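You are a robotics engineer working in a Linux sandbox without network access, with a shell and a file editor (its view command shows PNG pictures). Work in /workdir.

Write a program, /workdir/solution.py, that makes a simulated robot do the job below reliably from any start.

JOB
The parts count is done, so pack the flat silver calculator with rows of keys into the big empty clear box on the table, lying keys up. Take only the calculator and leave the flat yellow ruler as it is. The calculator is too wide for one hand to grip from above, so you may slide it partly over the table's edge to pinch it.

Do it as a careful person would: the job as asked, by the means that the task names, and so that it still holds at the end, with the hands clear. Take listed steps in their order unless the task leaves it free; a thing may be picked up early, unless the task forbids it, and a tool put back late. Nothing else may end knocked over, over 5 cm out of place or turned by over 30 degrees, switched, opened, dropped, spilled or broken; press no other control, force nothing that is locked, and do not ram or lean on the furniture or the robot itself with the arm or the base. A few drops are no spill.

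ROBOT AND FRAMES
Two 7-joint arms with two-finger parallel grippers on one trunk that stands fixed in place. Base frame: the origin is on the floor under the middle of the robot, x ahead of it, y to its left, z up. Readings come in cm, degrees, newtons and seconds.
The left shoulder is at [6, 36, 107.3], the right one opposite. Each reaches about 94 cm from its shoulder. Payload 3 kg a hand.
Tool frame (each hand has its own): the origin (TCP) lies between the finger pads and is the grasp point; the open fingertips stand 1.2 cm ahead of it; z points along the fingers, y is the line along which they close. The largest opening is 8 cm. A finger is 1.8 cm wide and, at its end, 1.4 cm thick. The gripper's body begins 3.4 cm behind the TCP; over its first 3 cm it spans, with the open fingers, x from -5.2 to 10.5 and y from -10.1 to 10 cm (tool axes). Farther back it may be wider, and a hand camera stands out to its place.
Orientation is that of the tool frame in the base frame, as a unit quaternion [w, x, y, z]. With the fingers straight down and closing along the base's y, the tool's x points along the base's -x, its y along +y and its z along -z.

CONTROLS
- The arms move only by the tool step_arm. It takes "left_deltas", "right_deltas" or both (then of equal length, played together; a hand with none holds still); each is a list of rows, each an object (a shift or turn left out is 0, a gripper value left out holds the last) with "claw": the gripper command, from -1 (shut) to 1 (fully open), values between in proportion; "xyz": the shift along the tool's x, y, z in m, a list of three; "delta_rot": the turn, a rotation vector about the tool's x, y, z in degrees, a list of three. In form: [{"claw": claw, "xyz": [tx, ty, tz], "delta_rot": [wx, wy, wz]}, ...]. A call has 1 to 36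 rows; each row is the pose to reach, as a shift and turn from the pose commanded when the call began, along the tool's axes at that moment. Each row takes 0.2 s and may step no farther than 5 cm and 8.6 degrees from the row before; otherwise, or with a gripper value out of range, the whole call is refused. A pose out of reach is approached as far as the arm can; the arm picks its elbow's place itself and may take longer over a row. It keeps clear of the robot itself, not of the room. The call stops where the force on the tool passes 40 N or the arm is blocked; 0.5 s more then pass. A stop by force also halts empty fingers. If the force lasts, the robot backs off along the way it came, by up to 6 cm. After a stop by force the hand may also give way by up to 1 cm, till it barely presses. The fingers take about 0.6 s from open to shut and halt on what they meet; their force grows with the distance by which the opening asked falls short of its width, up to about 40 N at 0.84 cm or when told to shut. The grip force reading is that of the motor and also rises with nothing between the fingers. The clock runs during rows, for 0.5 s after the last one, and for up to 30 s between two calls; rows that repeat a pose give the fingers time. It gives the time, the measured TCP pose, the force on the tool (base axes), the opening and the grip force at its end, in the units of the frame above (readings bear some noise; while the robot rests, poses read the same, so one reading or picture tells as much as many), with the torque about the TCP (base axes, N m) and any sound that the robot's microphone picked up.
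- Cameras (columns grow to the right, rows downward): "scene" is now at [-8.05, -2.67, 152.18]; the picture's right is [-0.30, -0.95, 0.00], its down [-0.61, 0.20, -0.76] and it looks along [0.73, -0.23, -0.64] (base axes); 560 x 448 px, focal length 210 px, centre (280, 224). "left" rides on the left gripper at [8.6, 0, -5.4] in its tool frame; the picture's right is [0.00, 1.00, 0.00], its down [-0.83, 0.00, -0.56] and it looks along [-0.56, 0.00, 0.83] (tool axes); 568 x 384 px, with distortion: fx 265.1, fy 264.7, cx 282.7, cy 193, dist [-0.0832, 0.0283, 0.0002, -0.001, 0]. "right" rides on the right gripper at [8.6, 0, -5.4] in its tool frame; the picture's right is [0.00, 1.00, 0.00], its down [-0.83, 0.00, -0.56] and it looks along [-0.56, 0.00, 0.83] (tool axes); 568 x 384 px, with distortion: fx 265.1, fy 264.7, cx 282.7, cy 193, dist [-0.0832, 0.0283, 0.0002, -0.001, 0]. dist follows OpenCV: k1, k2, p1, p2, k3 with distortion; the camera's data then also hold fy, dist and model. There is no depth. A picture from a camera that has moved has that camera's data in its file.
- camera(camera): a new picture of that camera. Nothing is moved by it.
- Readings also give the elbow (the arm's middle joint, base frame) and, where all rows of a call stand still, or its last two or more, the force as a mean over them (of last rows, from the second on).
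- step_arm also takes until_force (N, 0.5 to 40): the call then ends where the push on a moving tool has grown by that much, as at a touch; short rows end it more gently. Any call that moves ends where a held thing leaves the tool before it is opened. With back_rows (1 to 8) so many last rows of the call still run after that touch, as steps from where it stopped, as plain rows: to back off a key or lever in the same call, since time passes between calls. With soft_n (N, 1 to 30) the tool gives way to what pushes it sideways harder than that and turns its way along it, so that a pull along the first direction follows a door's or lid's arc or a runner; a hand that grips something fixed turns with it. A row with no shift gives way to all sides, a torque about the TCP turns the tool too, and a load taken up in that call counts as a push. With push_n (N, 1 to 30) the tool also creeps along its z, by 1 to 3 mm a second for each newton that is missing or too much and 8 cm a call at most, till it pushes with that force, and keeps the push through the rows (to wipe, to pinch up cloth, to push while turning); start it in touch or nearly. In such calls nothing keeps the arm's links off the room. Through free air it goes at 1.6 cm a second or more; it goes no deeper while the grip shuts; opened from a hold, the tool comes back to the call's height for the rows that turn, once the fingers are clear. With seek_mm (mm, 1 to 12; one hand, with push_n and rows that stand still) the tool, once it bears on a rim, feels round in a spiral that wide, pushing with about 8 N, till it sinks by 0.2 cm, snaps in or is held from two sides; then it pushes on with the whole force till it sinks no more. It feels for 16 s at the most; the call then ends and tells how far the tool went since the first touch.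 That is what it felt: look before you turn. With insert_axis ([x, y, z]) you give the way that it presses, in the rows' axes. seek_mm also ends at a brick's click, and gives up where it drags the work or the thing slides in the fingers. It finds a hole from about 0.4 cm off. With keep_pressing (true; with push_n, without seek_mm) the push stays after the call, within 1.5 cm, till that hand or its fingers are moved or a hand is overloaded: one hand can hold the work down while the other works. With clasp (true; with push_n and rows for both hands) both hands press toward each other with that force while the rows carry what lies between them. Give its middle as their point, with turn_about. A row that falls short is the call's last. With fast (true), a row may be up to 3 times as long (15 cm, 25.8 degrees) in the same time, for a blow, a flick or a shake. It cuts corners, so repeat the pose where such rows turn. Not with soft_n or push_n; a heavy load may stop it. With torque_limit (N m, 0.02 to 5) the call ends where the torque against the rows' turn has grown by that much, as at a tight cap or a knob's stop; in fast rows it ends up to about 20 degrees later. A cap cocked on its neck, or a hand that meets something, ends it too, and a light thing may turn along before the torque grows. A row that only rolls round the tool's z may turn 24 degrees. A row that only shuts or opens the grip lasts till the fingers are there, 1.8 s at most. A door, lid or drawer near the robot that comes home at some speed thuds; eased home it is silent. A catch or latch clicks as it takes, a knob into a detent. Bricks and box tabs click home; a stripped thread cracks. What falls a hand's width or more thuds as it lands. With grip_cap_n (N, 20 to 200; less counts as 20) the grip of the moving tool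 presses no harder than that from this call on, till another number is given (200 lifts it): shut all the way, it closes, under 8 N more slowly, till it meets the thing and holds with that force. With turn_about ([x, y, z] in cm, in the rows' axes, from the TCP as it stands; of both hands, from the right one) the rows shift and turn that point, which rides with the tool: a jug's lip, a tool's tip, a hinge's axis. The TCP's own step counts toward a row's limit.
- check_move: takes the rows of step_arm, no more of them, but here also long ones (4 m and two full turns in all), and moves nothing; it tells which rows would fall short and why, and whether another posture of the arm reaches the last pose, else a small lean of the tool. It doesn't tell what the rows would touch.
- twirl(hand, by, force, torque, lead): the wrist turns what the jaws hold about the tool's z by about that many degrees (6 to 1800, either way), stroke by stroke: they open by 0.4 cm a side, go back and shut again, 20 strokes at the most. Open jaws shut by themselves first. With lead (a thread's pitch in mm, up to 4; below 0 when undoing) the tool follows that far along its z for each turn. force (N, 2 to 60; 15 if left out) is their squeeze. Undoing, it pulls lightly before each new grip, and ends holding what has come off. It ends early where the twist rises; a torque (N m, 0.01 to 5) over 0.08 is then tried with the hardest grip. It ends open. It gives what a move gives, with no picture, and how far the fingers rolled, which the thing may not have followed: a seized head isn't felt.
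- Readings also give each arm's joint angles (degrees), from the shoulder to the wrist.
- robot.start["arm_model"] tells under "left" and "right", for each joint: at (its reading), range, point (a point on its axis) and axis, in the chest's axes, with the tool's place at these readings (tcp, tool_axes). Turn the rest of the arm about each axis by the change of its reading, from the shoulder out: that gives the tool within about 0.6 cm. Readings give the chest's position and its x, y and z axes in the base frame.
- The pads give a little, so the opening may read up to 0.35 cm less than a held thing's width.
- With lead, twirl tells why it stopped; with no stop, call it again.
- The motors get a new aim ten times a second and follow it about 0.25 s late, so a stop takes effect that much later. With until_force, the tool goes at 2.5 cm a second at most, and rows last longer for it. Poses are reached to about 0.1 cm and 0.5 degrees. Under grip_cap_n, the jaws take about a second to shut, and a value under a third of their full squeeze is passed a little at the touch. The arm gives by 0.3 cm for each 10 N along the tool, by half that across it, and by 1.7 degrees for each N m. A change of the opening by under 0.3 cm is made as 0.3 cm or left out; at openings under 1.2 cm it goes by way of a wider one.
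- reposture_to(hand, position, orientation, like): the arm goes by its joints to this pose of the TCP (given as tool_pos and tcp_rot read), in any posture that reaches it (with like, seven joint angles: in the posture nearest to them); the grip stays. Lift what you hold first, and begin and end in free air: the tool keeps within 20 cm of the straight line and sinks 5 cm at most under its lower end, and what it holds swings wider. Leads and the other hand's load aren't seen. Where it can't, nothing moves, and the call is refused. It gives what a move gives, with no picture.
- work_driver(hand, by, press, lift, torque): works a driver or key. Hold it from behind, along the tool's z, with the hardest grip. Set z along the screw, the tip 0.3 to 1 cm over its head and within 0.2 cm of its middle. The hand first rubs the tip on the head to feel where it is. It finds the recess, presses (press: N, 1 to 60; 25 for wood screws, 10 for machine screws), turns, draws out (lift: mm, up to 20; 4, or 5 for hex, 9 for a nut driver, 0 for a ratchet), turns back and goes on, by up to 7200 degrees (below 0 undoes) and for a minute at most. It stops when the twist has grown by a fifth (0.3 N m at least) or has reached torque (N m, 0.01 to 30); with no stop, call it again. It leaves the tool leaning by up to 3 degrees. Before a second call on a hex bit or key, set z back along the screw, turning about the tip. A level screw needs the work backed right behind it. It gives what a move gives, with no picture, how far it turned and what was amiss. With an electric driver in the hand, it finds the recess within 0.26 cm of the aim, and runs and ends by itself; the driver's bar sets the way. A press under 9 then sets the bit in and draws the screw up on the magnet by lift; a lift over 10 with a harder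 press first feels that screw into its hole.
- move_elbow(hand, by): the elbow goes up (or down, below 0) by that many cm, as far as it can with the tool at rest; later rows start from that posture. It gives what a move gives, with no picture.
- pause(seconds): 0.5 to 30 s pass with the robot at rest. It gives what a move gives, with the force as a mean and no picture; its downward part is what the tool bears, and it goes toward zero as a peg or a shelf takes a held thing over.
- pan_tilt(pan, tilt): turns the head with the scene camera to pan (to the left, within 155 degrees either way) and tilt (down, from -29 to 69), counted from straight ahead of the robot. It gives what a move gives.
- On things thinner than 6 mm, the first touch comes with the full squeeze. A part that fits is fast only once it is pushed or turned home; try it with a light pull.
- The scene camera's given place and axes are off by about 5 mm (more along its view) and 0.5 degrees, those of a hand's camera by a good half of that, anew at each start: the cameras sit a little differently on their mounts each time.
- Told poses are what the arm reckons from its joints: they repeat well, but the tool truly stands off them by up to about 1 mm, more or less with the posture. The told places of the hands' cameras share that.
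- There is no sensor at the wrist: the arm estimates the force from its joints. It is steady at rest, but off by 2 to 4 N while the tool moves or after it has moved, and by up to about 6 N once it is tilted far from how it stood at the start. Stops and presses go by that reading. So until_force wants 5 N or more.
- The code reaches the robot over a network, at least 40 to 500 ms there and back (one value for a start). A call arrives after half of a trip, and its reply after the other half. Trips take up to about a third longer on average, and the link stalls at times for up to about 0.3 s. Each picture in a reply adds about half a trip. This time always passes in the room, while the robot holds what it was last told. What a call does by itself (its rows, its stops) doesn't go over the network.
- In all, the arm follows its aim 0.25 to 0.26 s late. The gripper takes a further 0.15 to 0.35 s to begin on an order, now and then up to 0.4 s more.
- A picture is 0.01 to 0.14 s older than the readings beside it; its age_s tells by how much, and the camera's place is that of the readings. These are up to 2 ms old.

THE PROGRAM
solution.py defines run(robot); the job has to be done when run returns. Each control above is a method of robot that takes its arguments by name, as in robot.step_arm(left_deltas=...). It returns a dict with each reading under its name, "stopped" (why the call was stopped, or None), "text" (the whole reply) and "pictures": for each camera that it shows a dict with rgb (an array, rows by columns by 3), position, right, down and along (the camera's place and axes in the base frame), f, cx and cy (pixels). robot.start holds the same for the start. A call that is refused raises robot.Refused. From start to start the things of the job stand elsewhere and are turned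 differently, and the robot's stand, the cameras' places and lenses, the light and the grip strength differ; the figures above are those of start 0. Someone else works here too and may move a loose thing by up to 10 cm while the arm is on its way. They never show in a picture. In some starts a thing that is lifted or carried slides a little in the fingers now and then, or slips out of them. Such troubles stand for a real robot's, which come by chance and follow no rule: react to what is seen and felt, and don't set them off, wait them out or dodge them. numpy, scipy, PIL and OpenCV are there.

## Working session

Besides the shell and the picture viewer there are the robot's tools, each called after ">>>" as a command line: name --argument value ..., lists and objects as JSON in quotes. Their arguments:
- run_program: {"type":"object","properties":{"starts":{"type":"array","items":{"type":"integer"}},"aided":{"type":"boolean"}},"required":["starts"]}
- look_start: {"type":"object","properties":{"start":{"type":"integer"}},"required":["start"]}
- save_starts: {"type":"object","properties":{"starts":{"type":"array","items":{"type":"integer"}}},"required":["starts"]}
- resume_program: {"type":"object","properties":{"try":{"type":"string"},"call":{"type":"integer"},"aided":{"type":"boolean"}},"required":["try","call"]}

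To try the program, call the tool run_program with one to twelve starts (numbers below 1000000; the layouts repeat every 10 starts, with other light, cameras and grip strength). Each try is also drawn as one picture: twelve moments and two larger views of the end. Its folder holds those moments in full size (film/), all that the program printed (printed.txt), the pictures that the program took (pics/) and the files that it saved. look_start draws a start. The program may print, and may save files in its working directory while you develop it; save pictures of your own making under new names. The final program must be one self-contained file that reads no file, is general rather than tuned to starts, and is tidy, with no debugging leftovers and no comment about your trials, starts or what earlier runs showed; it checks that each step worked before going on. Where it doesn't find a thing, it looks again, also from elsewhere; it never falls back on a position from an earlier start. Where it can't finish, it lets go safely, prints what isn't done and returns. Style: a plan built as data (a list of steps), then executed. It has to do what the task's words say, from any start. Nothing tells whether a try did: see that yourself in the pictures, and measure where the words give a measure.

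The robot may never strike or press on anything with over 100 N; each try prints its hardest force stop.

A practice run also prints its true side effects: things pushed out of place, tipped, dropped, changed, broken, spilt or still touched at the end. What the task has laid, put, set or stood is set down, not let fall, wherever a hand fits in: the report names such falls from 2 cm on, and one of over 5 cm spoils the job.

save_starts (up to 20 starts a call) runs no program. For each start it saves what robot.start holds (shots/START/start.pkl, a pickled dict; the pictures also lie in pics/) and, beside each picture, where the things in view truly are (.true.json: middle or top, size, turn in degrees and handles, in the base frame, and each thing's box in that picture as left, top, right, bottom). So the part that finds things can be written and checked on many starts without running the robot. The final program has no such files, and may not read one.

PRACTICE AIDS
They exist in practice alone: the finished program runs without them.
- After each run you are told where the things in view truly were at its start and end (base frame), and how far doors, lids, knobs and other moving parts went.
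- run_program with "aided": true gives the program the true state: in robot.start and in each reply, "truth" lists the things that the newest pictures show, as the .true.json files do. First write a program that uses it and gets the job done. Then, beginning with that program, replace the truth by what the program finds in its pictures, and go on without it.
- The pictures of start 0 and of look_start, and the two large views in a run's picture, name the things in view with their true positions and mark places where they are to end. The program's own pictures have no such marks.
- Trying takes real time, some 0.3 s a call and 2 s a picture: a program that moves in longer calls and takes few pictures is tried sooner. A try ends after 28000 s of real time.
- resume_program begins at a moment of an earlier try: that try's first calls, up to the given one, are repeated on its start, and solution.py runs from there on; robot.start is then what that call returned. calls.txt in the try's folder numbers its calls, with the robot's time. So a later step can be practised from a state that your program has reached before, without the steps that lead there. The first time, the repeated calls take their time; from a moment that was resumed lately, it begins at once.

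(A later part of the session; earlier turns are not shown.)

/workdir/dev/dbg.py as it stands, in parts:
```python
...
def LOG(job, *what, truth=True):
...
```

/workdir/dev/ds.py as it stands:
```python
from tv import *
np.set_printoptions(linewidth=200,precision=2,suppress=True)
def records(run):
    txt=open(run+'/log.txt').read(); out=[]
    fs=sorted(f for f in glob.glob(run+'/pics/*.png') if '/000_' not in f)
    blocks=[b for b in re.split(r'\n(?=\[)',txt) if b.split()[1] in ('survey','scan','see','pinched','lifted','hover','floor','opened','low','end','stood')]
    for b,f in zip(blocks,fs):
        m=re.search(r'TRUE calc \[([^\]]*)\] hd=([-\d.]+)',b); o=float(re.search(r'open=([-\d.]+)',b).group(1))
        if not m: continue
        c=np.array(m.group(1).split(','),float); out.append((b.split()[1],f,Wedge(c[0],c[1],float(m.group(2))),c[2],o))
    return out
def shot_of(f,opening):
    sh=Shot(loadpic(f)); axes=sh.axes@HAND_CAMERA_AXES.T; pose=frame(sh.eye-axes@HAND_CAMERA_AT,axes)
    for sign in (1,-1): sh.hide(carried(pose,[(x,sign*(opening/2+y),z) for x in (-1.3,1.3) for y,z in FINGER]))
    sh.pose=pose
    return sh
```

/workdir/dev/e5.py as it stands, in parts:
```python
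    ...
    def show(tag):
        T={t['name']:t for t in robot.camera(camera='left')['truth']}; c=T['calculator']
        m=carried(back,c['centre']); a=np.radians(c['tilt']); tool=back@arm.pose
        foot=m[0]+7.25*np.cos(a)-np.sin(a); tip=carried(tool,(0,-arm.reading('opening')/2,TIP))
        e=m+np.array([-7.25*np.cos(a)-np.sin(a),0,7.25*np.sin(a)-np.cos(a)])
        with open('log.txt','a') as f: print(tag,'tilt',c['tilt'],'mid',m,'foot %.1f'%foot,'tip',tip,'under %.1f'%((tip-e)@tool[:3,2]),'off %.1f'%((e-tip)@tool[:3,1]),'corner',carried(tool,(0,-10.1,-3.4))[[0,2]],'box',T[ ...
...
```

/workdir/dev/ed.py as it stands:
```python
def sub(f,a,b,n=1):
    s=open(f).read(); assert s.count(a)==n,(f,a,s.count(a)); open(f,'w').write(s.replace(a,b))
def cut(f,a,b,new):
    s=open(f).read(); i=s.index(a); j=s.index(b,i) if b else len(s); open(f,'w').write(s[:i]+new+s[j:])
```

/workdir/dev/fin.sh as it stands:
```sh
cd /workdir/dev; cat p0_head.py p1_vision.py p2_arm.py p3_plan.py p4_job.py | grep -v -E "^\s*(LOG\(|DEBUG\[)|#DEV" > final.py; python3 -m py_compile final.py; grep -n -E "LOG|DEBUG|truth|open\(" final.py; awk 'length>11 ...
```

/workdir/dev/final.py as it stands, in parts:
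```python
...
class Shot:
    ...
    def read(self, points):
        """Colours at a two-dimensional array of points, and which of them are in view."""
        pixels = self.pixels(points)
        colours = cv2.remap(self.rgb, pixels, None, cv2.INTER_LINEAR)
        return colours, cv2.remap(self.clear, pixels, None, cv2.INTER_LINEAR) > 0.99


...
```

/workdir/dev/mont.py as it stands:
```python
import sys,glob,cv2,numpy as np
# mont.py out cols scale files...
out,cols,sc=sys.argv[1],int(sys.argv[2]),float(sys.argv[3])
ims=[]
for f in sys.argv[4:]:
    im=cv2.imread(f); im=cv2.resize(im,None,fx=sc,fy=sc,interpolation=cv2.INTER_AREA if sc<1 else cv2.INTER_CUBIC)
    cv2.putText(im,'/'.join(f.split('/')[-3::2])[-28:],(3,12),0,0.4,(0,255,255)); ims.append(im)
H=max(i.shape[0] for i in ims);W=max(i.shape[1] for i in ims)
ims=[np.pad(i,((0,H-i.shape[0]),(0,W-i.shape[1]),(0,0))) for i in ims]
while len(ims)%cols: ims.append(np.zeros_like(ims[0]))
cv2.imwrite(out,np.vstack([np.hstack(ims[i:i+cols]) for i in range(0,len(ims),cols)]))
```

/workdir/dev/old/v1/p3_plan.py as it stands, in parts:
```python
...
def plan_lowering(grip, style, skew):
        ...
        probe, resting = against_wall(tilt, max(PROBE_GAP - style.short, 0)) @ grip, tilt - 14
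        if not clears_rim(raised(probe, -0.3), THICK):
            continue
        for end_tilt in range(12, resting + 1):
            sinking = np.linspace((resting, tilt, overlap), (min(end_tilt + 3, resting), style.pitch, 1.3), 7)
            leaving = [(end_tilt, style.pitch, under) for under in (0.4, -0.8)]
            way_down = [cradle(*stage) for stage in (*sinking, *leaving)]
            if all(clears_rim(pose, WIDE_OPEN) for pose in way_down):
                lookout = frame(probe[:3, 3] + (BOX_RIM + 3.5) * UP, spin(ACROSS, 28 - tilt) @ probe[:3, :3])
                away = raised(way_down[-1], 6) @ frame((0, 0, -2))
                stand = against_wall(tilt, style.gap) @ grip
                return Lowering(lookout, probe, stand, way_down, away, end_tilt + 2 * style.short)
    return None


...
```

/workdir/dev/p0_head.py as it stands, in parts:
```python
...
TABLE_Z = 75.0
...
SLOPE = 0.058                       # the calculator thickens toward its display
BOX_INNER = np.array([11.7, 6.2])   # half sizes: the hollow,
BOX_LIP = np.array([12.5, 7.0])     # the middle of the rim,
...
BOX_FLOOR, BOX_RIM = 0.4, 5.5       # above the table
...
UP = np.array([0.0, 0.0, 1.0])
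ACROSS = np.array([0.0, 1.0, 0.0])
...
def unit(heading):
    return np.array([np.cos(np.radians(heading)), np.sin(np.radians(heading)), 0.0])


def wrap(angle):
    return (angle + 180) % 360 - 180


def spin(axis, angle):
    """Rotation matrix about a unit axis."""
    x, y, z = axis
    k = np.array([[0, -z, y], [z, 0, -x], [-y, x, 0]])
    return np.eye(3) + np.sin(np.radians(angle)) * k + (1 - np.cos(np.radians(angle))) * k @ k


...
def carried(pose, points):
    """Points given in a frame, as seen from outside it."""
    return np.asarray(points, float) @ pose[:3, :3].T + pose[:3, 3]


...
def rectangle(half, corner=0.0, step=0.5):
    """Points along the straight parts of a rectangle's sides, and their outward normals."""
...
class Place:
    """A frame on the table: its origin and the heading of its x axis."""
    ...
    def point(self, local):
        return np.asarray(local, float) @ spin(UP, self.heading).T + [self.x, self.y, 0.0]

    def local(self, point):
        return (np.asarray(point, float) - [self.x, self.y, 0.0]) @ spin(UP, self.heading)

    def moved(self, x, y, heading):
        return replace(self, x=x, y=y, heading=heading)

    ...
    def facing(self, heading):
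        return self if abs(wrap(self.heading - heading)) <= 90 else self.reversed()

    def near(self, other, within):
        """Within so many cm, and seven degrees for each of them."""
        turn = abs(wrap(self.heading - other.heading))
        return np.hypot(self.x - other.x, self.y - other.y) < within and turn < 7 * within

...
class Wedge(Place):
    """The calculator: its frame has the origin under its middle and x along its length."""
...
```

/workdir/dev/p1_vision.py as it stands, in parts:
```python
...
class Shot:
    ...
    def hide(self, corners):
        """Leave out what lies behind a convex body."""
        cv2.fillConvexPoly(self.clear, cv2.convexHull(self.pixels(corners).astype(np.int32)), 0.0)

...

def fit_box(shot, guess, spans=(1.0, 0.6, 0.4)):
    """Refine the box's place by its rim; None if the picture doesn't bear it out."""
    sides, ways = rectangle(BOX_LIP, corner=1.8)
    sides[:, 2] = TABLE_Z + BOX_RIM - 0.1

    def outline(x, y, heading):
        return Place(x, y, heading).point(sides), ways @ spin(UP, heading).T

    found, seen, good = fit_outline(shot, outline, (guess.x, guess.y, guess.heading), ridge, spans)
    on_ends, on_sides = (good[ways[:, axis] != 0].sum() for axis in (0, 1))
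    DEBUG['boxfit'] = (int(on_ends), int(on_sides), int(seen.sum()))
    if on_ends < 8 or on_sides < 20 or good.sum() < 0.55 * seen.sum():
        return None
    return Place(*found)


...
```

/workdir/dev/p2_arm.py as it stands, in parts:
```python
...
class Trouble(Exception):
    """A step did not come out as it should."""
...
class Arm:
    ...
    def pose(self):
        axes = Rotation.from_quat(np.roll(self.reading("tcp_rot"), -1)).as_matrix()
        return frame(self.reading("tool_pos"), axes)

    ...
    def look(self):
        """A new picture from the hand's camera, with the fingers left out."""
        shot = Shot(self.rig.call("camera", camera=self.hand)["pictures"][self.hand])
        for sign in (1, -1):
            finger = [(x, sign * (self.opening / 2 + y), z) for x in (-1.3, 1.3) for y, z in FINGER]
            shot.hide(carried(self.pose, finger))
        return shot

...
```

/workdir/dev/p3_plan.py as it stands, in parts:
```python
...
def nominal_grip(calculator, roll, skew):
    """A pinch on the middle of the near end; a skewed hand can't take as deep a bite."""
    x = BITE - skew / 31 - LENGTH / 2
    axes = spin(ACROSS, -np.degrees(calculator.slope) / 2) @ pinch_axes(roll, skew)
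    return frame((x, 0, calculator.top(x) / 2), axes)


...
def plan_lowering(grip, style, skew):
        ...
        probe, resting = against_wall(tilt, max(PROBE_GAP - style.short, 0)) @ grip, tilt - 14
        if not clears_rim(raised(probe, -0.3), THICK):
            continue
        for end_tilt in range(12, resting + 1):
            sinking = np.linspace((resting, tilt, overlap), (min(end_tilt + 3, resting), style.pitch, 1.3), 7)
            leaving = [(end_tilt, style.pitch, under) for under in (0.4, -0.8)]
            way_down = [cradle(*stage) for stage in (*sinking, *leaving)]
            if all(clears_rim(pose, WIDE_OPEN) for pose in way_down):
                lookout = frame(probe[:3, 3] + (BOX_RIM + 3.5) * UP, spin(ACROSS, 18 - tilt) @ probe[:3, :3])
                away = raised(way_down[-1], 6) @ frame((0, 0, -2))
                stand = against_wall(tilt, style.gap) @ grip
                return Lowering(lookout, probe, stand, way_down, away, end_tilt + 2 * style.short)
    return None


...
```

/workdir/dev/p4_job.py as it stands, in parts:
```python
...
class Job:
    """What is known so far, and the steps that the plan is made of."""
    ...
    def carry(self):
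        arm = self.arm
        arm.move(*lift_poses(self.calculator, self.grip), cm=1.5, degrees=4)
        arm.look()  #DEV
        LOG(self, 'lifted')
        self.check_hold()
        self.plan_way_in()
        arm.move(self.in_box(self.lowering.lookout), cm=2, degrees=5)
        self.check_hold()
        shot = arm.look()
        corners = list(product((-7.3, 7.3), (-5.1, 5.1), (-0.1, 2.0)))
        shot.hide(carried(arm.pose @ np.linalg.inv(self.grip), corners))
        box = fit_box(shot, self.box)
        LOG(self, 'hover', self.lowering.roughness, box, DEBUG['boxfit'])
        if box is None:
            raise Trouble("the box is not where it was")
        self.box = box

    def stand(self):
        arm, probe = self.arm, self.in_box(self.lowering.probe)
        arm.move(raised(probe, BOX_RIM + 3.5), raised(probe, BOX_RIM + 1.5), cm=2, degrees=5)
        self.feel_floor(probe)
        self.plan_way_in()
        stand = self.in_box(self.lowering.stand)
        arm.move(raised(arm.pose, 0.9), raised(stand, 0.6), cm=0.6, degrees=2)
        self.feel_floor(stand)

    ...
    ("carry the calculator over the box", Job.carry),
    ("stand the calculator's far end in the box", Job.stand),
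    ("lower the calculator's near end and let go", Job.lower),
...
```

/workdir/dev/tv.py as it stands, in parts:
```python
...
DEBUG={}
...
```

>>> run_program --starts '[124,134,137,139,125,128]' --aided true

```text
start 124: the program ran to its end; ended at 536 s after 219 calls; force stops 0; side effects: none; picture: runs/036_start124/film.png
truly, at the start (base frame, cm): calculator middle [64.8, 5.7, 76.0], turned -134.0 degrees; clear box top [86.3, 4.2, 75.4], turned -132.0 degrees; ruler middle [130.0, 40.7, 75.1], turned 128.0 degrees; hand brush middle [78.1, 34.2, 78.9], turned 45.0 degrees; finished cord lock middle [89.7, -23.2, 76.0], turned 114.0 degrees; finished cord lock middle [91.0, -20.2, 76.0], turned 143.0 degrees; big clear box middle [86.3, 4.2, 77.7], turned -132.0 degrees; cord lock button middle [92.8, -17.9, 76.0], slid to -0.0 (shut 0.0, open 0.4); finished cord lock middle [91.5, -25.9, 76.0], turned 171.0 degrees; finished cord lock middle [93.5, -17.5, 76.0], turned -63.0 degrees; finished cord lock middle [93.1, -22.1, 76.0], turned 120.0 degrees; finished cord lock middle [95.5, -19.3, 76.0], turned 131.0 degrees; red plate middle [95.5, -22.5, 76.1], turned -45.0 degrees; cord lock button middle [95.9, -23.3, 76.0], slid to -0.0 (shut 0.0, open 0.4); finished cord lock middle [96.4, -22.7, 76.0], turned -34.0 degrees
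truly, at the end (base frame, cm): calculator middle [89.3, 7.7, 76.4], turned 138.0 degrees; clear box top [86.4, 4.3, 75.4], turned -132.0 degrees; ruler middle [130.0, 40.7, 75.1], turned 128.0 degrees; big clear box middle [86.4, 4.3, 77.7], turned -132.0 degrees; kitchen scale tare button middle [99.2, 16.5, 76.9], slid to -0.0 (shut 0.0, open 0.2); hand brush middle [78.1, 34.2, 78.9], turned 45.0 degrees; cord lock button middle [92.8, -17.9, 76.0], slid to -0.0 (shut 0.0, open 0.4); finished cord lock middle [93.5, -17.5, 76.0], turned -63.0 degrees; cord lock button middle [91.5, -19.6, 76.0], slid to -0.0 (shut 0.0, open 0.4); finished cord lock middle [91.0, -20.2, 76.0], turned 143.0 degrees; finished cord lock middle [89.7, -23.2, 76.0], turned 114.0 degrees; cord lock button middle [90.4, -22.9, 76.0], slid to -0.0 (shut 0.0, open 0.4); finished cord lock middle [97.5, -16.8, 76.0], turned 57.0 degrees; finished cord lock middle [95.5, -19.3, 76.0], turned 131.0 degrees; cord lock button middle [96.1, -18.8, 76.0], slid to -0.0 (shut 0.0, open 0.4); finished cord lock middle [93.1, -22.1, 76.0], turned 120.0 degrees
truly, parts that move: cord lock button slides from 0 (shut) to 4 (open) mm: -0 at the start, -0 to -0 on the way, -0 at the end; kitchen scale tare button slides from 0 (shut) to 2 (open) mm: -0 at the start, -0 to -0 on the way, -0 at the end
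Could not carry the calculator over the box: the box is not where it was.
Could not carry the calculator over the box: the box is not where it was.
Could not carry the calculator over the box: the box is not where it was.
Could not carry the calculator over the box: the box is not where it was.
Could not carry the calculator over the box: the box is not where it was.
The calculator lies keys up in the box.

start 134: the program ran to its end; ended at 102 s after 44 calls; force stops 0; side effects: none; picture: runs/036_start134/film.png
truly, at the start (base frame, cm): calculator middle [64.8, 5.7, 76.0], turned -134.0 degrees; clear box top [86.3, 4.2, 75.4], turned -132.0 degrees; ruler middle [130.0, 40.7, 75.1], turned 128.0 degrees; hand brush middle [78.1, 34.3, 78.9], turned 45.0 degrees; finished cord lock middle [89.7, -23.2, 76.0], turned 114.0 degrees; finished cord lock middle [91.0, -20.1, 76.0], turned 143.0 degrees; finished cord lock middle [91.5, -25.9, 76.0], turned 171.0 degrees; cord lock button middle [91.6, -25.1, 76.0], slid to -0.0 (shut 0.0, open 0.4); cord lock button middle [91.5, -19.5, 76.0], slid to -0.0 (shut 0.0, open 0.4); finished cord lock middle [93.1, -22.0, 76.0], turned 120.0 degrees; cord lock button middle [92.8, -17.9, 76.0], slid to -0.0 (shut 0.0, open 0.4); finished cord lock middle [93.5, -17.5, 76.0], turned -63.0 degrees; red plate middle [95.5, -22.4, 76.1], turned -45.0 degrees; cord lock button middle [95.9, -23.3, 76.0], slid to -0.0 (shut 0.0, open 0.4); finished cord lock middle [95.5, -19.3, 76.0], turned 131.0 degrees; finished cord lock middle [96.4, -22.6, 76.0], turned -34.0 degrees
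truly, at the end (base frame, cm): calculator middle [89.5, 7.7, 76.4], turned 137.0 degrees; clear box top [86.5, 4.5, 75.4], turned -132.0 degrees; ruler middle [130.0, 40.7, 75.1], turned 128.0 degrees; big clear box middle [86.5, 4.5, 77.7], turned -132.0 degrees; kitchen scale tare button middle [99.2, 16.5, 76.9], slid to -0.0 (shut 0.0, open 0.2); cord lock button middle [92.8, -17.9, 76.0], slid to -0.0 (shut 0.0, open 0.4); hand brush middle [78.1, 34.3, 78.9], turned 45.0 degrees; cord lock button middle [91.5, -19.5, 76.0], slid to -0.0 (shut 0.0, open 0.4); finished cord lock middle [93.5, -17.5, 76.0], turned -63.0 degrees; finished cord lock middle [91.0, -20.1, 76.0], turned 143.0 degrees; finished cord lock middle [89.7, -23.2, 76.0], turned 114.0 degrees; cord lock button middle [90.4, -22.9, 76.0], slid to -0.0 (shut 0.0, open 0.4); finished cord lock middle [97.5, -16.8, 76.0], turned 57.0 degrees; finished cord lock middle [95.5, -19.3, 76.0], turned 131.0 degrees; cord lock button middle [96.1, -18.8, 76.0], slid to -0.0 (shut 0.0, open 0.4); finished cord lock middle [93.1, -22.0, 76.0], turned 120.0 degrees
truly, parts that move: cord lock button slides from 0 (shut) to 4 (open) mm: -0 at the start, -0 to -0 on the way, -0 at the end; kitchen scale tare button slides from 0 (shut) to 2 (open) mm: -0 at the start, -0 to -0 on the way, -0 at the end
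The calculator lies keys up in the box.

start 137: the program ran to its end; ended at 118 s after 56 calls; force stops 0; side effects: none; picture: runs/036_start137/film.png
truly, at the start (base frame, cm): calculator middle [57.8, 11.4, 76.0], turned -9.0 degrees; clear box top [78.5, -5.1, 75.4], turned 148.0 degrees; ruler middle [125.0, 25.5, 75.1], turned -61.0 degrees; big clear box middle [78.5, -5.1, 77.7], turned 148.0 degrees; hand brush middle [78.2, 27.2, 78.9], turned 45.0 degrees
truly, at the end (base frame, cm): calculator middle [82.4, -7.5, 76.4], turned 58.0 degrees; clear box top [78.6, -5.1, 75.4], turned 148.0 degrees; ruler middle [125.0, 25.5, 75.1], turned -61.0 degrees; big clear box middle [78.6, -5.1, 77.7], turned 148.0 degrees
truly, parts that move: kitchen scale tare button slides from 0 (shut) to 2 (open) mm: -0 at the start, -0 to -0 on the way, -0 at the end; cord lock button slides from 0 (shut) to 4 (open) mm: -0 at the start, -0 to -0 on the way, -0 at the end
Could not put two fingertips on the calculator: the fingers did not meet its top.
The calculator lies keys up in the box.

start 139: the program ran to its end; ended at 100 s after 44 calls; force stops 0; side effects: none; picture: runs/036_start139/film.png
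truly, at the start (base frame, cm): calculator middle [56.9, 16.0, 76.0], turned -180.0 degrees; clear box top [82.7, 3.3, 75.4], turned 59.0 degrees; ruler middle [110.2, 47.9, 75.1], turned 128.0 degrees; finished cord lock middle [83.9, -27.3, 76.0], turned 143.0 degrees; cord lock button middle [84.4, -26.6, 76.0], slid to -0.0 (shut 0.0, open 0.4); big clear box middle [82.7, 3.3, 77.7], turned 59.0 degrees; cord lock button middle [85.8, -25.0, 76.0], slid to -0.0 (shut 0.0, open 0.4); finished cord lock middle [82.6, -30.3, 76.0], turned 114.0 degrees; finished cord lock middle [86.5, -24.6, 76.0], turned -63.0 degrees; cord lock button middle [83.3, -30.0, 76.0], slid to -0.0 (shut 0.0, open 0.4); finished cord lock middle [86.0, -29.2, 76.0], turned 120.0 degrees; cord lock button middle [84.5, -32.2, 76.0], slid to -0.0 (shut 0.0, open 0.4); finished cord lock middle [88.4, -26.4, 76.0], turned 131.0 degrees; finished cord lock middle [84.4, -33.0, 76.0], turned 171.0 degrees; finished cord lock middle [90.5, -23.9, 76.0], turned 57.0 degrees; red plate middle [88.4, -29.6, 76.1], turned -45.0 degrees
truly, at the end (base frame, cm): calculator middle [85.0, 7.4, 76.4], turned 149.0 degrees; clear box top [82.9, 3.5, 75.4], turned 59.0 degrees; ruler middle [110.2, 47.9, 75.1], turned 128.0 degrees; big clear box middle [82.9, 3.5, 77.7], turned 59.0 degrees; cord lock button middle [85.8, -25.0, 76.0], slid to -0.0 (shut 0.0, open 0.4); green drinking bottle middle [106.1, 0.0, 84.9], turned -45.0 degrees; finished cord lock middle [86.5, -24.6, 76.0], turned -63.0 degrees; cord lock button middle [84.4, -26.6, 76.0], slid to -0.0 (shut 0.0, open 0.4); finished cord lock middle [83.9, -27.3, 76.0], turned 143.0 degrees
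truly, parts that move: cord lock button slides from 0 (shut) to 4 (open) mm: -0 at the start, -0 to -0 on the way, -0 at the end; kitchen scale tare button slides from 0 (shut) to 2 (open) mm: -0 at the start, -0 to -0 on the way, -0 at the end
The calculator lies keys up in the box.

start 125: the program ran to its end; ended at 100 s after 43 calls; force stops 0; side effects: none; picture: runs/036_start125/film.png
truly, at the start (base frame, cm): calculator middle [61.0, -1.4, 76.0], turned -126.0 degrees; clear box top [80.0, -13.5, 75.4], turned 51.0 degrees; ruler middle [111.4, 33.1, 75.1], turned -29.0 degrees; hand brush middle [74.8, 17.2, 78.9], turned 45.0 degrees; big clear box middle [80.0, -13.5, 77.7], turned 51.0 degrees; finished cord lock middle [86.1, -33.8, 76.0], turned 114.0 degrees
truly, at the end (base frame, cm): calculator middle [83.3, -9.1, 76.4], turned -38.0 degrees; clear box top [80.7, -12.7, 75.4], turned 52.0 degrees; ruler middle [111.4, 33.1, 75.1], turned -29.0 degrees; big clear box middle [80.7, -12.7, 77.7], turned 52.0 degrees; cord lock button middle [87.9, -30.1, 76.0], slid to -0.0 (shut 0.0, open 0.4); finished cord lock middle [87.5, -30.8, 76.0], turned 143.0 degrees; cord lock button middle [89.3, -28.5, 76.0], slid to -0.0 (shut 0.0, open 0.4); finished cord lock middle [90.0, -28.1, 76.0], turned -63.0 degrees; finished cord lock middle [86.1, -33.8, 76.0], turned 114.0 degrees; cord lock button middle [86.9, -33.5, 76.0], slid to -0.0 (shut 0.0, open 0.4); finished cord lock middle [89.6, -32.7, 76.0], turned 120.0 degrees; hand brush middle [74.8, 17.2, 78.9], turned 45.0 degrees; cord lock button middle [90.3, -32.3, 76.0], slid to -0.0 (shut 0.0, open 0.4); finished cord lock middle [92.0, -29.9, 76.0],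 turned 131.0 degrees; cord lock button middle [92.6, -29.4, 76.0], slid to -0.0 (shut 0.0, open 0.4); finished cord lock middle [94.0, -27.4, 76.0], turned 57.0 degrees
truly, parts that move: kitchen scale tare button slides from 0 (shut) to 2 (open) mm: -0 at the start, -0 to -0 on the way, -0 at the end; cord lock button slides from 0 (shut) to 4 (open) mm: -0 at the start, -0 to -0 on the way, -0 at the end
The calculator lies keys up in the box.

start 128: the program ran to its end; ended at 91 s after 43 calls; force stops 0; side effects: none; picture: runs/036_start128/film.png
truly, at the start (base frame, cm): calculator middle [55.8, 3.9, 76.0], turned -110.0 degrees; clear box top [83.1, -4.6, 75.4], turned 154.0 degrees; ruler middle [124.7, 28.4, 75.1], turned 139.0 degrees; hand brush middle [84.4, 26.4, 78.9], turned 45.0 degrees; big clear box middle [83.1, -4.6, 77.7], turned 154.0 degrees; finished cord lock middle [91.0, -34.3, 76.0], turned 143.0 degrees; finished cord lock middle [89.7, -37.4, 76.0], turned 114.0 degrees; cord lock button middle [92.8, -32.0, 76.0], slid to -0.0 (shut 0.0, open 0.4); finished cord lock middle [93.5, -31.6, 76.0], turned -63.0 degrees; finished cord lock middle [93.1, -36.2, 76.0], turned 120.0 degrees; finished cord lock middle [91.5, -40.0, 76.0], turned 171.0 degrees; finished cord lock middle [95.5, -33.4, 76.0], turned 131.0 degrees
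truly, at the end (base frame, cm): calculator middle [87.4, -7.7, 76.4], turned -116.0 degrees; clear box top [83.9, -4.9, 75.4], turned 154.0 degrees; ruler middle [124.7, 28.4, 75.1], turned 139.0 degrees; big clear box middle [83.9, -4.9, 77.7], turned 154.0 degrees
truly, parts that move: cord lock button slides from 0 (shut) to 4 (open) mm: -0 at the start, -0 to -0 on the way, -0 at the end; kitchen scale tare button slides from 0 (shut) to 2 (open) mm: -0 at the start, -0 to -0 on the way, -0 at the end
The calculator lies keys up in the box.
```

```bash
cd /workdir; for s in 124 134 137 139 125 128; do echo "== $s"; grep -h -E "^\[.*(hover|bumped|floor|lined|TROUBLE)" runs/036_start$s/log.txt | cut -c1-120; done; python3 dev/slips.py 036
```

```text
== 124
[51.2] lined Hold(hand='left', roll=-1, skew=15, box_47.79) (19.60, 5.97)
[72.8] hover 12 None (7, 45, 66)
[72.8] TROUBLE carry the calculator over the box the box is not where it was
[136.9] lined Hold(hand='left', roll=-1, skew=15, box_47.79) (19.57, 6.06)
[158.4] hover 12 None (5, 44, 65)
[158.4] TROUBLE carry the calculator over the box the box is not where it was
[222.1] lined Hold(hand='left', roll=-1, skew=15, box_47.77) (19.59, 5.91)
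[244.0] hover 12 None (5, 45, 66)
[244.0] TROUBLE carry the calculator over the box the box is not where it was
[308.4] lined Hold(hand='left', roll=-1, skew=15, box_47.81) (19.57, 5.92)
[330.1] hover 12 None (5, 45, 66)
[330.1] TROUBLE carry the calculator over the box the box is not where it was
[393.9] lined Hold(hand='left', roll=-1, skew=15, box_47.80) (19.58, 5.71)
[415.7] hover 12 None (7, 45, 66)
[415.7] TROUBLE carry the calculator over the box the box is not where it was
[479.5] lined Hold(hand='left', roll=-1, skew=15, box_47.79) (19.58, 6.14)
[501.6] hover 12 Place(86.18, 4.22, 48.20) (8, 44, 65)
[510.8] floor True -0.29 [-1.28 0.77 4.76]
[515.8] floor True -0.12 [-1.2 0.78 4.48]
== 134
[49.5] lined Hold(hand='left', roll=-1, skew=15, box_47.90) (23.58, 8.43)
[70.2] hover 16 Place(85.78, 3.70, 46.59) (18, 41, 64)
[78.7] floor True 0.70 [-1.22 0.76 4.72]
[83.1] floor True 0.03 [-1.4 0.74 5.4 ]
== 137
[28.4] TROUBLE put two fingertips on the calculator the fingers did not meet its top
[71.2] lined Hold(hand='left', roll=-1, skew=15, box_-31.73) (20.64, 29.75)
[89.5] hover 12 Place(78.29, -5.01, 328.21) (21, 45, 66)
[97.8] floor True 0.20 [-1.2 0.74 4.7 ]
[101.4] floor True -0.02 [-1.26 0.73 4.9 ]
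== 139
[50.5] lined Hold(hand='left', roll=-1, skew=15, box_59.06) (19.98, 21.50)
[70.2] hover 12 Place(82.61, 2.50, 59.73) (21, 28, 65)
[78.5] floor True -0.09 [-1.31 0.85 4.74]
[82.7] floor True -0.38 [-1.29 0.86 4.65]
== 125
[46.2] lined Hold(hand='right', roll=1, skew=0, box_51.19) (12.19, 19.20)
[66.7] hover 12 Place(80.21, -13.12, 51.93) (16, 42, 63)
[75.0] floor True 1.12 [ 0.04 -0.81 4.4 ]
[79.2] floor True 0.05 [ 0.04 -0.84 5.52]
== 128
[42.0] lined Hold(hand='right', roll=1, skew=0, box_-26.46) (12.15, 21.50)
[61.2] hover 12 Place(83.45, -5.59, 333.94) (21, 44, 65)
[70.0] floor True -0.27 [-0.03 -0.8 4.27]
[73.8] floor True -0.01 [-0.03 -0.79 4. ]
036_start125 pi[0. 0.]o1.3 li[0.1 0.9]o1.3 ho[0.  0.9]o1.3 fl[0.1 0.9]o1.3 fl[0.1 0.8]o1.3 yaw to box 0.0
6
thick 4 [(124, 0.1), (134, 0.0), (137, 0.1), (139, 0.0)]
thin 2 [(125, 0.9), (128, 0.1)]
```

```bash
cd /workdir; cat > dev/bx.py <<'E'
import re,glob,numpy as np
np.set_printoptions(precision=2,suppress=True)
S=[];H=[]
def err(p,t):
    a=np.radians(t[2]); d=np.array(p[:2])-t[:2]
    return [d@[np.cos(a),np.sin(a)],d@[-np.sin(a),np.cos(a)],(p[2]-t[2]+90)%180-90]
for f in sorted(glob.glob('/workdir/runs/0[123]*/log.txt')):
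    if '/036' in f: continue
    s=None
    for b in re.split(r'\n(?=\[)',open(f).read()):
        k=b.split()[1]; t=re.search(r'box \[([^\]]*)\] ([-\d.]+)',b); p=re.search(r'Place\(([^)]*)\)',b)
        if not(t and p) or k not in('survey','hover'): continue
        t=np.array(t.group(1).split(',')+[t.group(2)],float); p=np.array(p.group(1).split(','),float)
        e=err(p,t)
        if np.abs(e[:2]).max()>5: continue
        if k=='survey': s=e
        elif s: S.append(s); H.append(e)
S,H=np.array(S),np.array(H)
for n,E in(('survey',S),('hover',H),('mean',(S+H)/2)): print(n,len(E),'rms',np.sqrt((E**2).mean(0)),'max',np.abs(E).max(0))
E
python3 dev/bx.py; r=runs/036_start124; a=$(ls $r/pics/*left.png | sed -n 5p); ls $r/pics/*left.png | head -7; python3 dev/mont.py /tmp/a.png 1 1.0 $a
```

```text
survey 63 rms [0.32 0.28 0.31] max [0.87 0.81 0.65]
hover 63 rms [0.33 0.26 0.63] max [0.71 0.69 1.45]
mean 63 rms [0.24 0.17 0.41] max [0.62 0.4  0.91]
runs/036_start124/pics/000_left.png
runs/036_start124/pics/027_left.png
runs/036_start124/pics/033_left.png
runs/036_start124/pics/036_left.png
runs/036_start124/pics/038_left.png
runs/036_start124/pics/059_left.png
runs/036_start124/pics/063_left.png
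```

View /tmp/a.png

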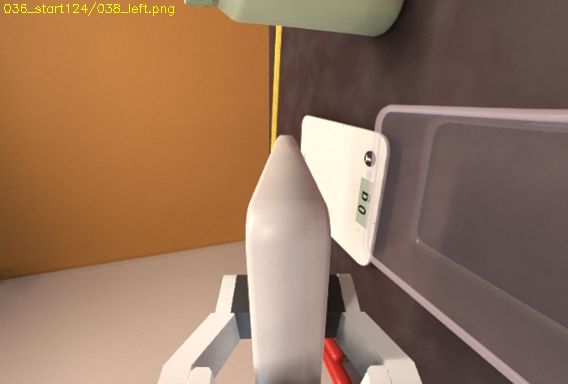

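```bash
cd /workdir/dev; python3 - <<'E'
from ed import *
sub('p3_plan.py',"spin(ACROSS, 18 - tilt)","spin(ACROSS, 28 - tilt)")
sub('p1_vision.py','''def fit_box(shot, guess, spans=(1.0, 0.6, 0.4)):
    """Refine the box's place by its rim; None if the picture doesn't bear it out."""
''','''def fit_box(shot, guess, needs_ends=True, spans=(1.0, 0.6, 0.4)):
    """Refine the box's place by its rim; None if the picture doesn't bear it out."""
''')
sub('p1_vision.py',"if on_ends < 8 or on_sides","if (needs_ends and on_ends < 8) or on_sides")
f='p4_job.py'
cut(f,"        shot = arm.look()\n        corners = list(product((-7.3","    def stand(self)",'''
    def line_up_with_box(self):
        """Past the held calculator, only the box's long sides are sure to show."""
        shot = self.arm.look()
        corners = list(product((-7.3, 7.3), (-5.1, 5.1), (-0.1, 2.0)))
        shot.hide(carried(self.arm.pose @ np.linalg.inv(self.grip), corners))
        seen = fit_box(shot, self.box, needs_ends=False)
        LOG(self, 'hover', self.lowering.roughness, seen, DEBUG['boxfit'])
        if seen is None or not seen.near(self.box, 2.5):
            raise Trouble("the box is not where it was")
        aside = self.box.local(seen.point((BOX_INNER[0] / 2, 0, 0)))[1]
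        self.box = self.box.moved(*self.box.point((0, aside / 2, 0))[:2], self.box.heading)
        LOG(self, 'boxnow', self.box)

''')
sub(f,'''    ("stand the calculator's far''','''    ("see that the box is under the calculator", Job.line_up_with_box),
    ("stand the calculator's far''')
E
sed -i 's/line_up_with_box/check_box/g' p4_job.py; sed -n '/def carry/,/def stand/p' p4_job.py; sh mk.sh; sh fin.sh
cat > hv.py <<'E'
# offline: the close box check on all logged hover pictures, also with the box taken as moved
from ds import *
import random
random.seed(1); ok=bad=fp=n=0; E=[]
for run in sorted(glob.glob('/workdir/runs/02[2-6]*')+glob.glob('/workdir/runs/035*')):
    try: txt=open(run+'/log.txt').read()
    except: continue
    bl=[b for b in re.split(r'\n(?=\[)',txt) if b.split()[1]=='hover']
    for (k,f,c,z,o),b in zip([r for r in records(run) if r[0]=='hover'],bl):
        t=re.search(r'box \[([^\]]*)\] ([-\d.]+)',b); t=np.array(t.group(1).split(',')+[t.group(2)],float)
        sh=shot_of(f,o); box=Place(*t).facing(np.degrees(np.arctan2(sh.pose[1,2],sh.pose[0,2])))
        sk=round(abs(wrap(np.degrees(np.arctan2(sh.pose[1,2],sh.pose[0,2]))-box.heading))/15)*15
        g=nominal_grip(Wedge(0,0,0,SLOPE if o<1.6 else -SLOPE),np.sign(sh.pose[2,1]),min(sk,25))
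        sh.hide(carried(sh.pose@np.linalg.inv(g),list(product((-7.3,7.3),(-5.1,5.1),(-0.1,2.0)))))
        for i in range(4):
            gs=box.moved(box.x+random.gauss(0,.35),box.y+random.gauss(0,.35),box.heading+random.gauss(0,.35))
            s=fit_box(sh,gs,False)
            if s and s.near(gs,2.5):
                ok+=1; a=gs.local(s.point((5.85,0,0)))[1]; E.append(box.local(gs.point((5.85,a/2,0)))[1])
            else: bad+=1; print('miss',f,DEBUG['boxfit'])
        for i in range(6):
            d=random.uniform(3,10)*unit(random.uniform(0,360)); gs=box.moved(box.x+d[0],box.y+d[1],box.heading+random.uniform(-10,10))
            s=fit_box(sh,gs,False); n+=1
            if s and s.near(gs,2.5): fp+=1; print('passed',box.local(gs.point((0,0,0))),round(gs.heading-box.heading))
print(ok,bad,'moved passed',fp,'of',n,np.std(E),np.abs(E).max())
E
python3 hv.py
```

```text
    def carry(self):
        arm = self.arm
        arm.move(*lift_poses(self.calculator, self.grip), cm=1.5, degrees=4)
        arm.look()  #DEV
        LOG(self, 'lifted')
        self.check_hold()
        self.plan_way_in()
        arm.move(self.in_box(self.lowering.lookout), cm=2, degrees=5)
        self.check_hold()

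    def check_box(self):
        """Past the held calculator, only the box's long sides are sure to show."""
        shot = self.arm.look()
        corners = list(product((-7.3, 7.3), (-5.1, 5.1), (-0.1, 2.0)))
        shot.hide(carried(self.arm.pose @ np.linalg.inv(self.grip), corners))
        seen = fit_box(shot, self.box, needs_ends=False)
        LOG(self, 'hover', self.lowering.roughness, seen, DEBUG['boxfit'])
        if seen is None or not seen.near(self.box, 2.5):
            raise Trouble("the box is not where it was")
        aside = self.box.local(seen.point((BOX_INNER[0] / 2, 0, 0)))[1]
        self.box = self.box.moved(*self.box.point((0, aside / 2, 0))[:2], self.box.heading)
        LOG(self, 'boxnow', self.box)

    def stand(self):
1221 final.pyTraceback (most recent call last):
  File "/workdir/dev/hv.py", line 13, in <module>
    g=nominal_grip(Wedge(0,0,0,SLOPE if o<1.6 else -SLOPE),np.sign(sh.pose[2,1]),min(sk,25))
      ^^^^^^^^^^^^
NameError: name 'nominal_grip' is not defined
```

```bash
cd /workdir/dev; sed -i "s/^import random/import random\nexec(open('p2_arm.py').read()+open('p3_plan.py').read())/" hv.py; python3 hv.py
```

```text
passed [ 5.33 -6.41  0.  ] -1
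passed [6.88 4.19 0.  ] 9
passed [ 2.   -6.49  0.  ] -2
passed [-0.86  4.43  0.  ] -9
passed [-1.3   4.36  0.  ] 0
passed [1.01 3.71 0.  ] 4
passed [-6.37  1.47  0.  ] -9
passed [-1.72 -6.37  0.  ] 2
passed [6.14 0.97 0.  ] 1
passed [-6.97  0.49  0.  ] 0
passed [-3.9  -5.07  0.  ] -3
passed [ 5.77 -3.54  0.  ] 2
passed [ 2.97 -3.03  0.  ] 7
passed [7.37 4.42 0.  ] 6
passed [ 0.92 -4.01  0.  ] -7
passed [ 4.82 -0.92  0.  ] -1
passed [2.05 3.15 0.  ] 0
passed [ 2.93 -3.37  0.  ] 6
passed [-4.54 -0.43  0.  ] -2
passed [1.73 2.94 0.  ] 9
passed [ 1.78 -4.86  0.  ] 5
passed [-4.35 -0.9   0.  ] -1
passed [ 4.24 -1.01  0.  ] 3
passed [-3.19  3.95  0.  ] -3
passed [ 0.46 -9.09  0.  ] -10
passed [1.72 4.06 0.  ] 10
passed [9.18 1.9  0.  ] 5
passed [4.13 3.45 0.  ] 7
passed [6.34 6.66 0.  ] -5
passed [-2.02  3.65  0.  ] 5
passed [-4.63  4.05  0.  ] -9
passed [-0.88  3.68  0.  ] 2
passed [-3.73  6.66  0.  ] 1
passed [-2.12 -4.76  0.  ] 8
passed [2.45 4.49 0.  ] 1
passed [2.76 1.51 0.  ] -9
passed [ 5.72 -3.78  0.  ] -8
passed [5.2  5.33 0.  ] 6
passed [-1.23  3.54  0.  ] 8
passed [-2.08 -4.61  0.  ] -7
passed [ 4.03 -8.46  0.  ] -4
passed [0.76 4.18 0.  ] -7
passed [ 3.88 -2.84  0.  ] 3
passed [5.47 0.46 0.  ] -7
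passed [-5.79  0.46  0.  ] -5
passed [-0.38  3.48  0.  ] 8
passed [-4.08 -0.56  0.  ] 8
passed [-5.4  1.5  0. ] 5
passed [ 0.6  -9.45  0.  ] -2
passed [4.73 0.24 0.  ] -10
passed [-1.41 -4.09  0.  ] -10
passed [-4.28 -1.19  0.  ] 1
passed [ 3.34 -5.94  0.  ] 5
passed [9.81 0.2  0.  ] 0
passed [-3.41 -4.68  0.  ] 4
passed [0.39 6.8  0.  ] 7
passed [-2.94 -7.43  0.  ] -5
passed [5.68 4.53 0.  ] 1
passed [4.35 3.05 0.  ] 9
passed [-8.04  0.95  0.  ] -5
passed [6.66 0.57 0.  ] -7
passed [ 5.1 -0.6  0. ] -2
passed [-4.24 -4.88  0.  ] -7
passed [-6.94  1.31  0.  ] 4
passed [-1.38  9.29  0.  ] -7
passed [-0.7  -3.85  0.  ] 7
passed [-2.54  8.99  0.  ] -9
passed [-2.81  8.43  0.  ] -5
passed [-2.32  8.86  0.  ] 3
passed [ 6.1 -0.2  0. ] -2
passed [ 2.56 -9.58  0.  ] 7
passed [-3.26 -4.32  0.  ] -9
passed [-1.45 -8.58  0.  ] -4
passed [ 6.33 -0.59  0.  ] 9
passed [ 6.63 -6.75  0.  ] -7
passed [ 1.34 -8.38  0.  ] 5
passed [5.51 0.5  0.  ] 3
passed [ 3.31 -0.54  0.  ] 1
passed [ 4.83 -0.55  0.  ] -5
passed [6.76 7.35 0.  ] -6
passed [ 4.47 -3.78  0.  ] -4
passed [ 0.47 -5.09  0.  ] 2
passed [0.65 6.82 0.  ] -7
passed [-4.87 -4.97  0.  ] -2
passed [-2.53 -4.86  0.  ] -10
passed [-4.18 -0.49  0.  ] 7
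passed [-6.84 -2.01  0.  ] 10
passed [ 0.67 -4.76  0.  ] 5
passed [ 6.31 -1.05  0.  ] 0
passed [ 2.09 -5.01  0.  ] 9
passed [-3.26  1.8   0.  ] -2
passed [ 7.67 -0.71  0.  ] -5
passed [ 0.79 -5.65  0.  ] -6
passed [5.58 8.23 0.  ] 0
passed [ 1.89 -2.41  0.  ] 3
passed [-4.03  0.35  0.  ] -4
passed [-5.37 -1.48  0.  ] -3
passed [-1.89  3.5   0.  ] -8
passed [3.22 0.12 0.  ] -2
passed [ 2.1  -4.82  0.  ] -3
passed [3.08 3.62 0.  ] 1
passed [-5.57 -0.74  0.  ] 1
passed [4.72 5.45 0.  ] 3
passed [-2.94 -1.4   0.  ] -10
passed [ 3.26 -0.46  0.  ] -7
passed [6.79 5.37 0.  ] 1
passed [3.   4.77 0.  ] 6
passed [8.97 2.23 0.  ] 3
passed [ 5.57 -0.86  0.  ] -9
passed [ 5.38 -6.74  0.  ] 8
passed [ 3.12 -7.83  0.  ] 9
passed [-4.1   1.04  0.  ] 0
passed [-0.75 -2.99  0.  ] -4
passed [2.35 4.35 0.  ] 2
passed [ 5.25 -2.75  0.  ] -2
passed [ 4.75 -0.44  0.  ] 6
passed [ 6.74 -0.54  0.  ] -1
passed [ 5.71 -0.55  0.  ] 3
passed [-5.95 -1.88  0.  ] 6
passed [ 5.01 -5.1   0.  ] 5
passed [ 2.12 -4.29  0.  ] -8
passed [ 3.83 -2.37  0.  ] 1
passed [ 9.47 -0.19  0.  ] -8
passed [ 0.82 -6.24  0.  ] 1
passed [4.06 5.85 0.  ] -7
192 0 moved passed 125 of 288 0.2273559199363919 0.582679951865582
```

```bash
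cd /workdir/dev; sed -n '/^def fit_box/,/^def find_box/p' p1_vision.py; cat > hv2.py <<'E'
from ds import *
import random,pickle
exec(open('p2_arm.py').read()+open('p3_plan.py').read())
def data():
  for run in sorted(glob.glob('/workdir/runs/02[2-6]*')+glob.glob('/workdir/runs/03[5-9]*')+glob.glob('/workdir/runs/017*')):
    try: txt=open(run+'/log.txt').read()
    except: continue
    bl=[b for b in re.split(r'\n(?=\[)',txt) if b.split()[1]=='hover']
    for (k,f,c,z,o),b in list(zip([r for r in records(run) if r[0]=='hover'],bl))[:2]:
        t=re.search(r'box \[([^\]]*)\] ([-\d.]+)',b); t=np.array(t.group(1).split(',')+[t.group(2)],float)
        sh=shot_of(f,o); hd=np.degrees(np.arctan2(sh.pose[1,2],sh.pose[0,2])); box=Place(*t).facing(hd)
        g=nominal_grip(Wedge(0,0,0,SLOPE if o<1.6 else -SLOPE),np.sign(sh.pose[2,1]),min(round(abs(wrap(hd-box.heading))/15)*15,25))
        sh.hide(carried(sh.pose@np.linalg.inv(g),list(product((-7.3,7.3),(-5.1,5.1),(-0.1,2.0)))))
        yield f,sh,box
if __name__=='__main__':
  sides,ways=rectangle(BOX_LIP,corner=1.8); sides[:,2]=TABLE_Z+BOX_RIM-0.1
  for i,(f,sh,box) in enumerate(data()):
    if i%4 and '4/' not in f: continue
    s=fit_box(sh,box,False); p=s.point(sides); n=ways@spin(UP,s.heading).T
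    c,v=sh.read(p[:,None]+np.linspace(-1.2,1.2,13)[:,None]*n[:,None]); L=np.log(c.mean(2)+10); v=v.all(1)
    bg=np.maximum(L[:,0],L[:,-1]); con=L[:,4:9].max(1)-bg; o=''
    for w in ([1,0],[0,1],[0,-1]):
        m=v&(ways[:,:2]==w).all(1)
        o+=f' | {m.sum():2d} '+(f'{np.percentile(con[m],20):.2f} {np.median(con[m]):.2f} bg {np.exp(np.median(bg[m]))-10:.0f}' if m.sum() else '')
    print(f[14:26],o)
E
python3 hv2.py
```

```text
def fit_box(shot, guess, needs_ends=True, spans=(1.0, 0.6, 0.4)):
    """Refine the box's place by its rim; None if the picture doesn't bear it out."""
    sides, ways = rectangle(BOX_LIP, corner=1.8)
    sides[:, 2] = TABLE_Z + BOX_RIM - 0.1

    def outline(x, y, heading):
        return Place(x, y, heading).point(sides), ways @ spin(UP, heading).T

    found, seen, good = fit_outline(shot, outline, (guess.x, guess.y, guess.heading), ridge, spans)
    on_ends, on_sides = (good[ways[:, axis] != 0].sum() for axis in (0, 1))
    DEBUG['boxfit'] = (int(on_ends), int(on_sides), int(seen.sum()))
    if (needs_ends and on_ends < 8) or on_sides < 20 or good.sum() < 0.55 * seen.sum():
        return None
    return Place(*found)


def find_box(shot, around, radius, cell=0.25):
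017_start50/  | 21 0.05 0.12 bg 191 | 20 0.64 0.80 bg 87 | 34 0.44 0.45 bg 125
017_start54/  | 21 0.01 0.14 bg 180 | 27 0.50 0.55 bg 93 | 23 0.57 0.59 bg 96
017_start58/  | 21 0.47 0.48 bg 90 | 20 0.35 0.63 bg 66 | 34 0.53 0.55 bg 63
022_start61/  | 21 0.62 0.68 bg 67 | 22 0.84 0.85 bg 78 | 35 0.48 0.49 bg 114
022_start64/  | 21 0.11 0.25 bg 110 | 28 0.56 0.57 bg 54 | 23 0.58 0.66 bg 59
022_start65/  | 21 -0.16 0.04 bg 135 | 19 0.85 0.88 bg 70 | 32 0.44 0.45 bg 130
022_start69/  | 21 0.51 0.54 bg 80 | 27 0.54 0.57 bg 72 | 24 0.59 0.65 bg 81
024_start72/  | 21 -0.04 0.30 bg 128 | 22 0.74 0.80 bg 68 | 36 0.46 0.48 bg 97
024_start74/  | 21 -0.02 0.09 bg 133 | 28 0.56 0.57 bg 56 | 23 0.58 0.65 bg 62
024_start77/  | 12 0.44 0.44 bg 91 | 20 0.50 0.50 bg 82 | 26 0.53 0.61 bg 87
025_start83/  | 21 0.17 0.28 bg 132 | 33 0.45 0.46 bg 114 | 20 0.33 0.36 bg 121
025_start84/  | 21 -0.05 0.03 bg 166 | 27 0.61 0.66 bg 58 | 23 0.61 0.74 bg 83
025_start84/  | 21 -0.05 0.07 bg 167 | 26 0.67 0.69 bg 60 | 23 0.59 0.75 bg 85
025_start88/  | 21 0.47 0.49 bg 95 | 19 0.52 0.56 bg 94 | 32 0.45 0.47 bg 95
026_start83/  | 21 0.18 0.24 bg 140 | 34 0.45 0.46 bg 119 | 20 0.32 0.38 bg 126
026_start84/  | 21 -0.05 0.07 bg 163 | 28 0.63 0.68 bg 58 | 23 0.58 0.75 bg 84
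026_start84/  | 21 -0.03 0.04 bg 150 | 29 0.55 0.65 bg 51 | 24 0.58 0.73 bg 74
026_start88/  | 21 0.47 0.49 bg 93 | 20 0.53 0.59 bg 90 | 33 0.46 0.47 bg 91
035_start114  | 10 0.05 0.10 bg 182 | 15 0.51 0.56 bg 75 | 26 0.60 0.67 bg 85
035_start114  | 11 0.06 0.08 bg 182 | 16 0.53 0.56 bg 76 | 26 0.59 0.68 bg 84
035_start121  | 21 0.57 0.59 bg 55 | 20 0.81 0.83 bg 56 | 33 0.48 0.49 bg 91
035_start127  | 12 0.49 0.49 bg 101 | 16 0.53 0.54 bg 64 | 24 0.32 0.72 bg 70
036_start124  | 21 0.00 0.10 bg 198 | 21 0.51 0.54 bg 95 | 19 0.60 0.61 bg 95
036_start124  | 21 0.01 0.11 bg 188 | 21 0.51 0.54 bg 91 | 19 0.59 0.61 bg 89
036_start125  | 21 -0.21 -0.15 bg 163 | 13 0.65 0.67 bg 74 | 28 0.46 0.48 bg 91
036_start134  | 21 -0.03 0.04 bg 185 | 21 0.63 0.65 bg 67 | 20 0.61 0.69 bg 88
036_start139  | 21 0.50 0.51 bg 68 | 23 0.54 0.57 bg 63 | 20 0.58 0.64 bg 71
```

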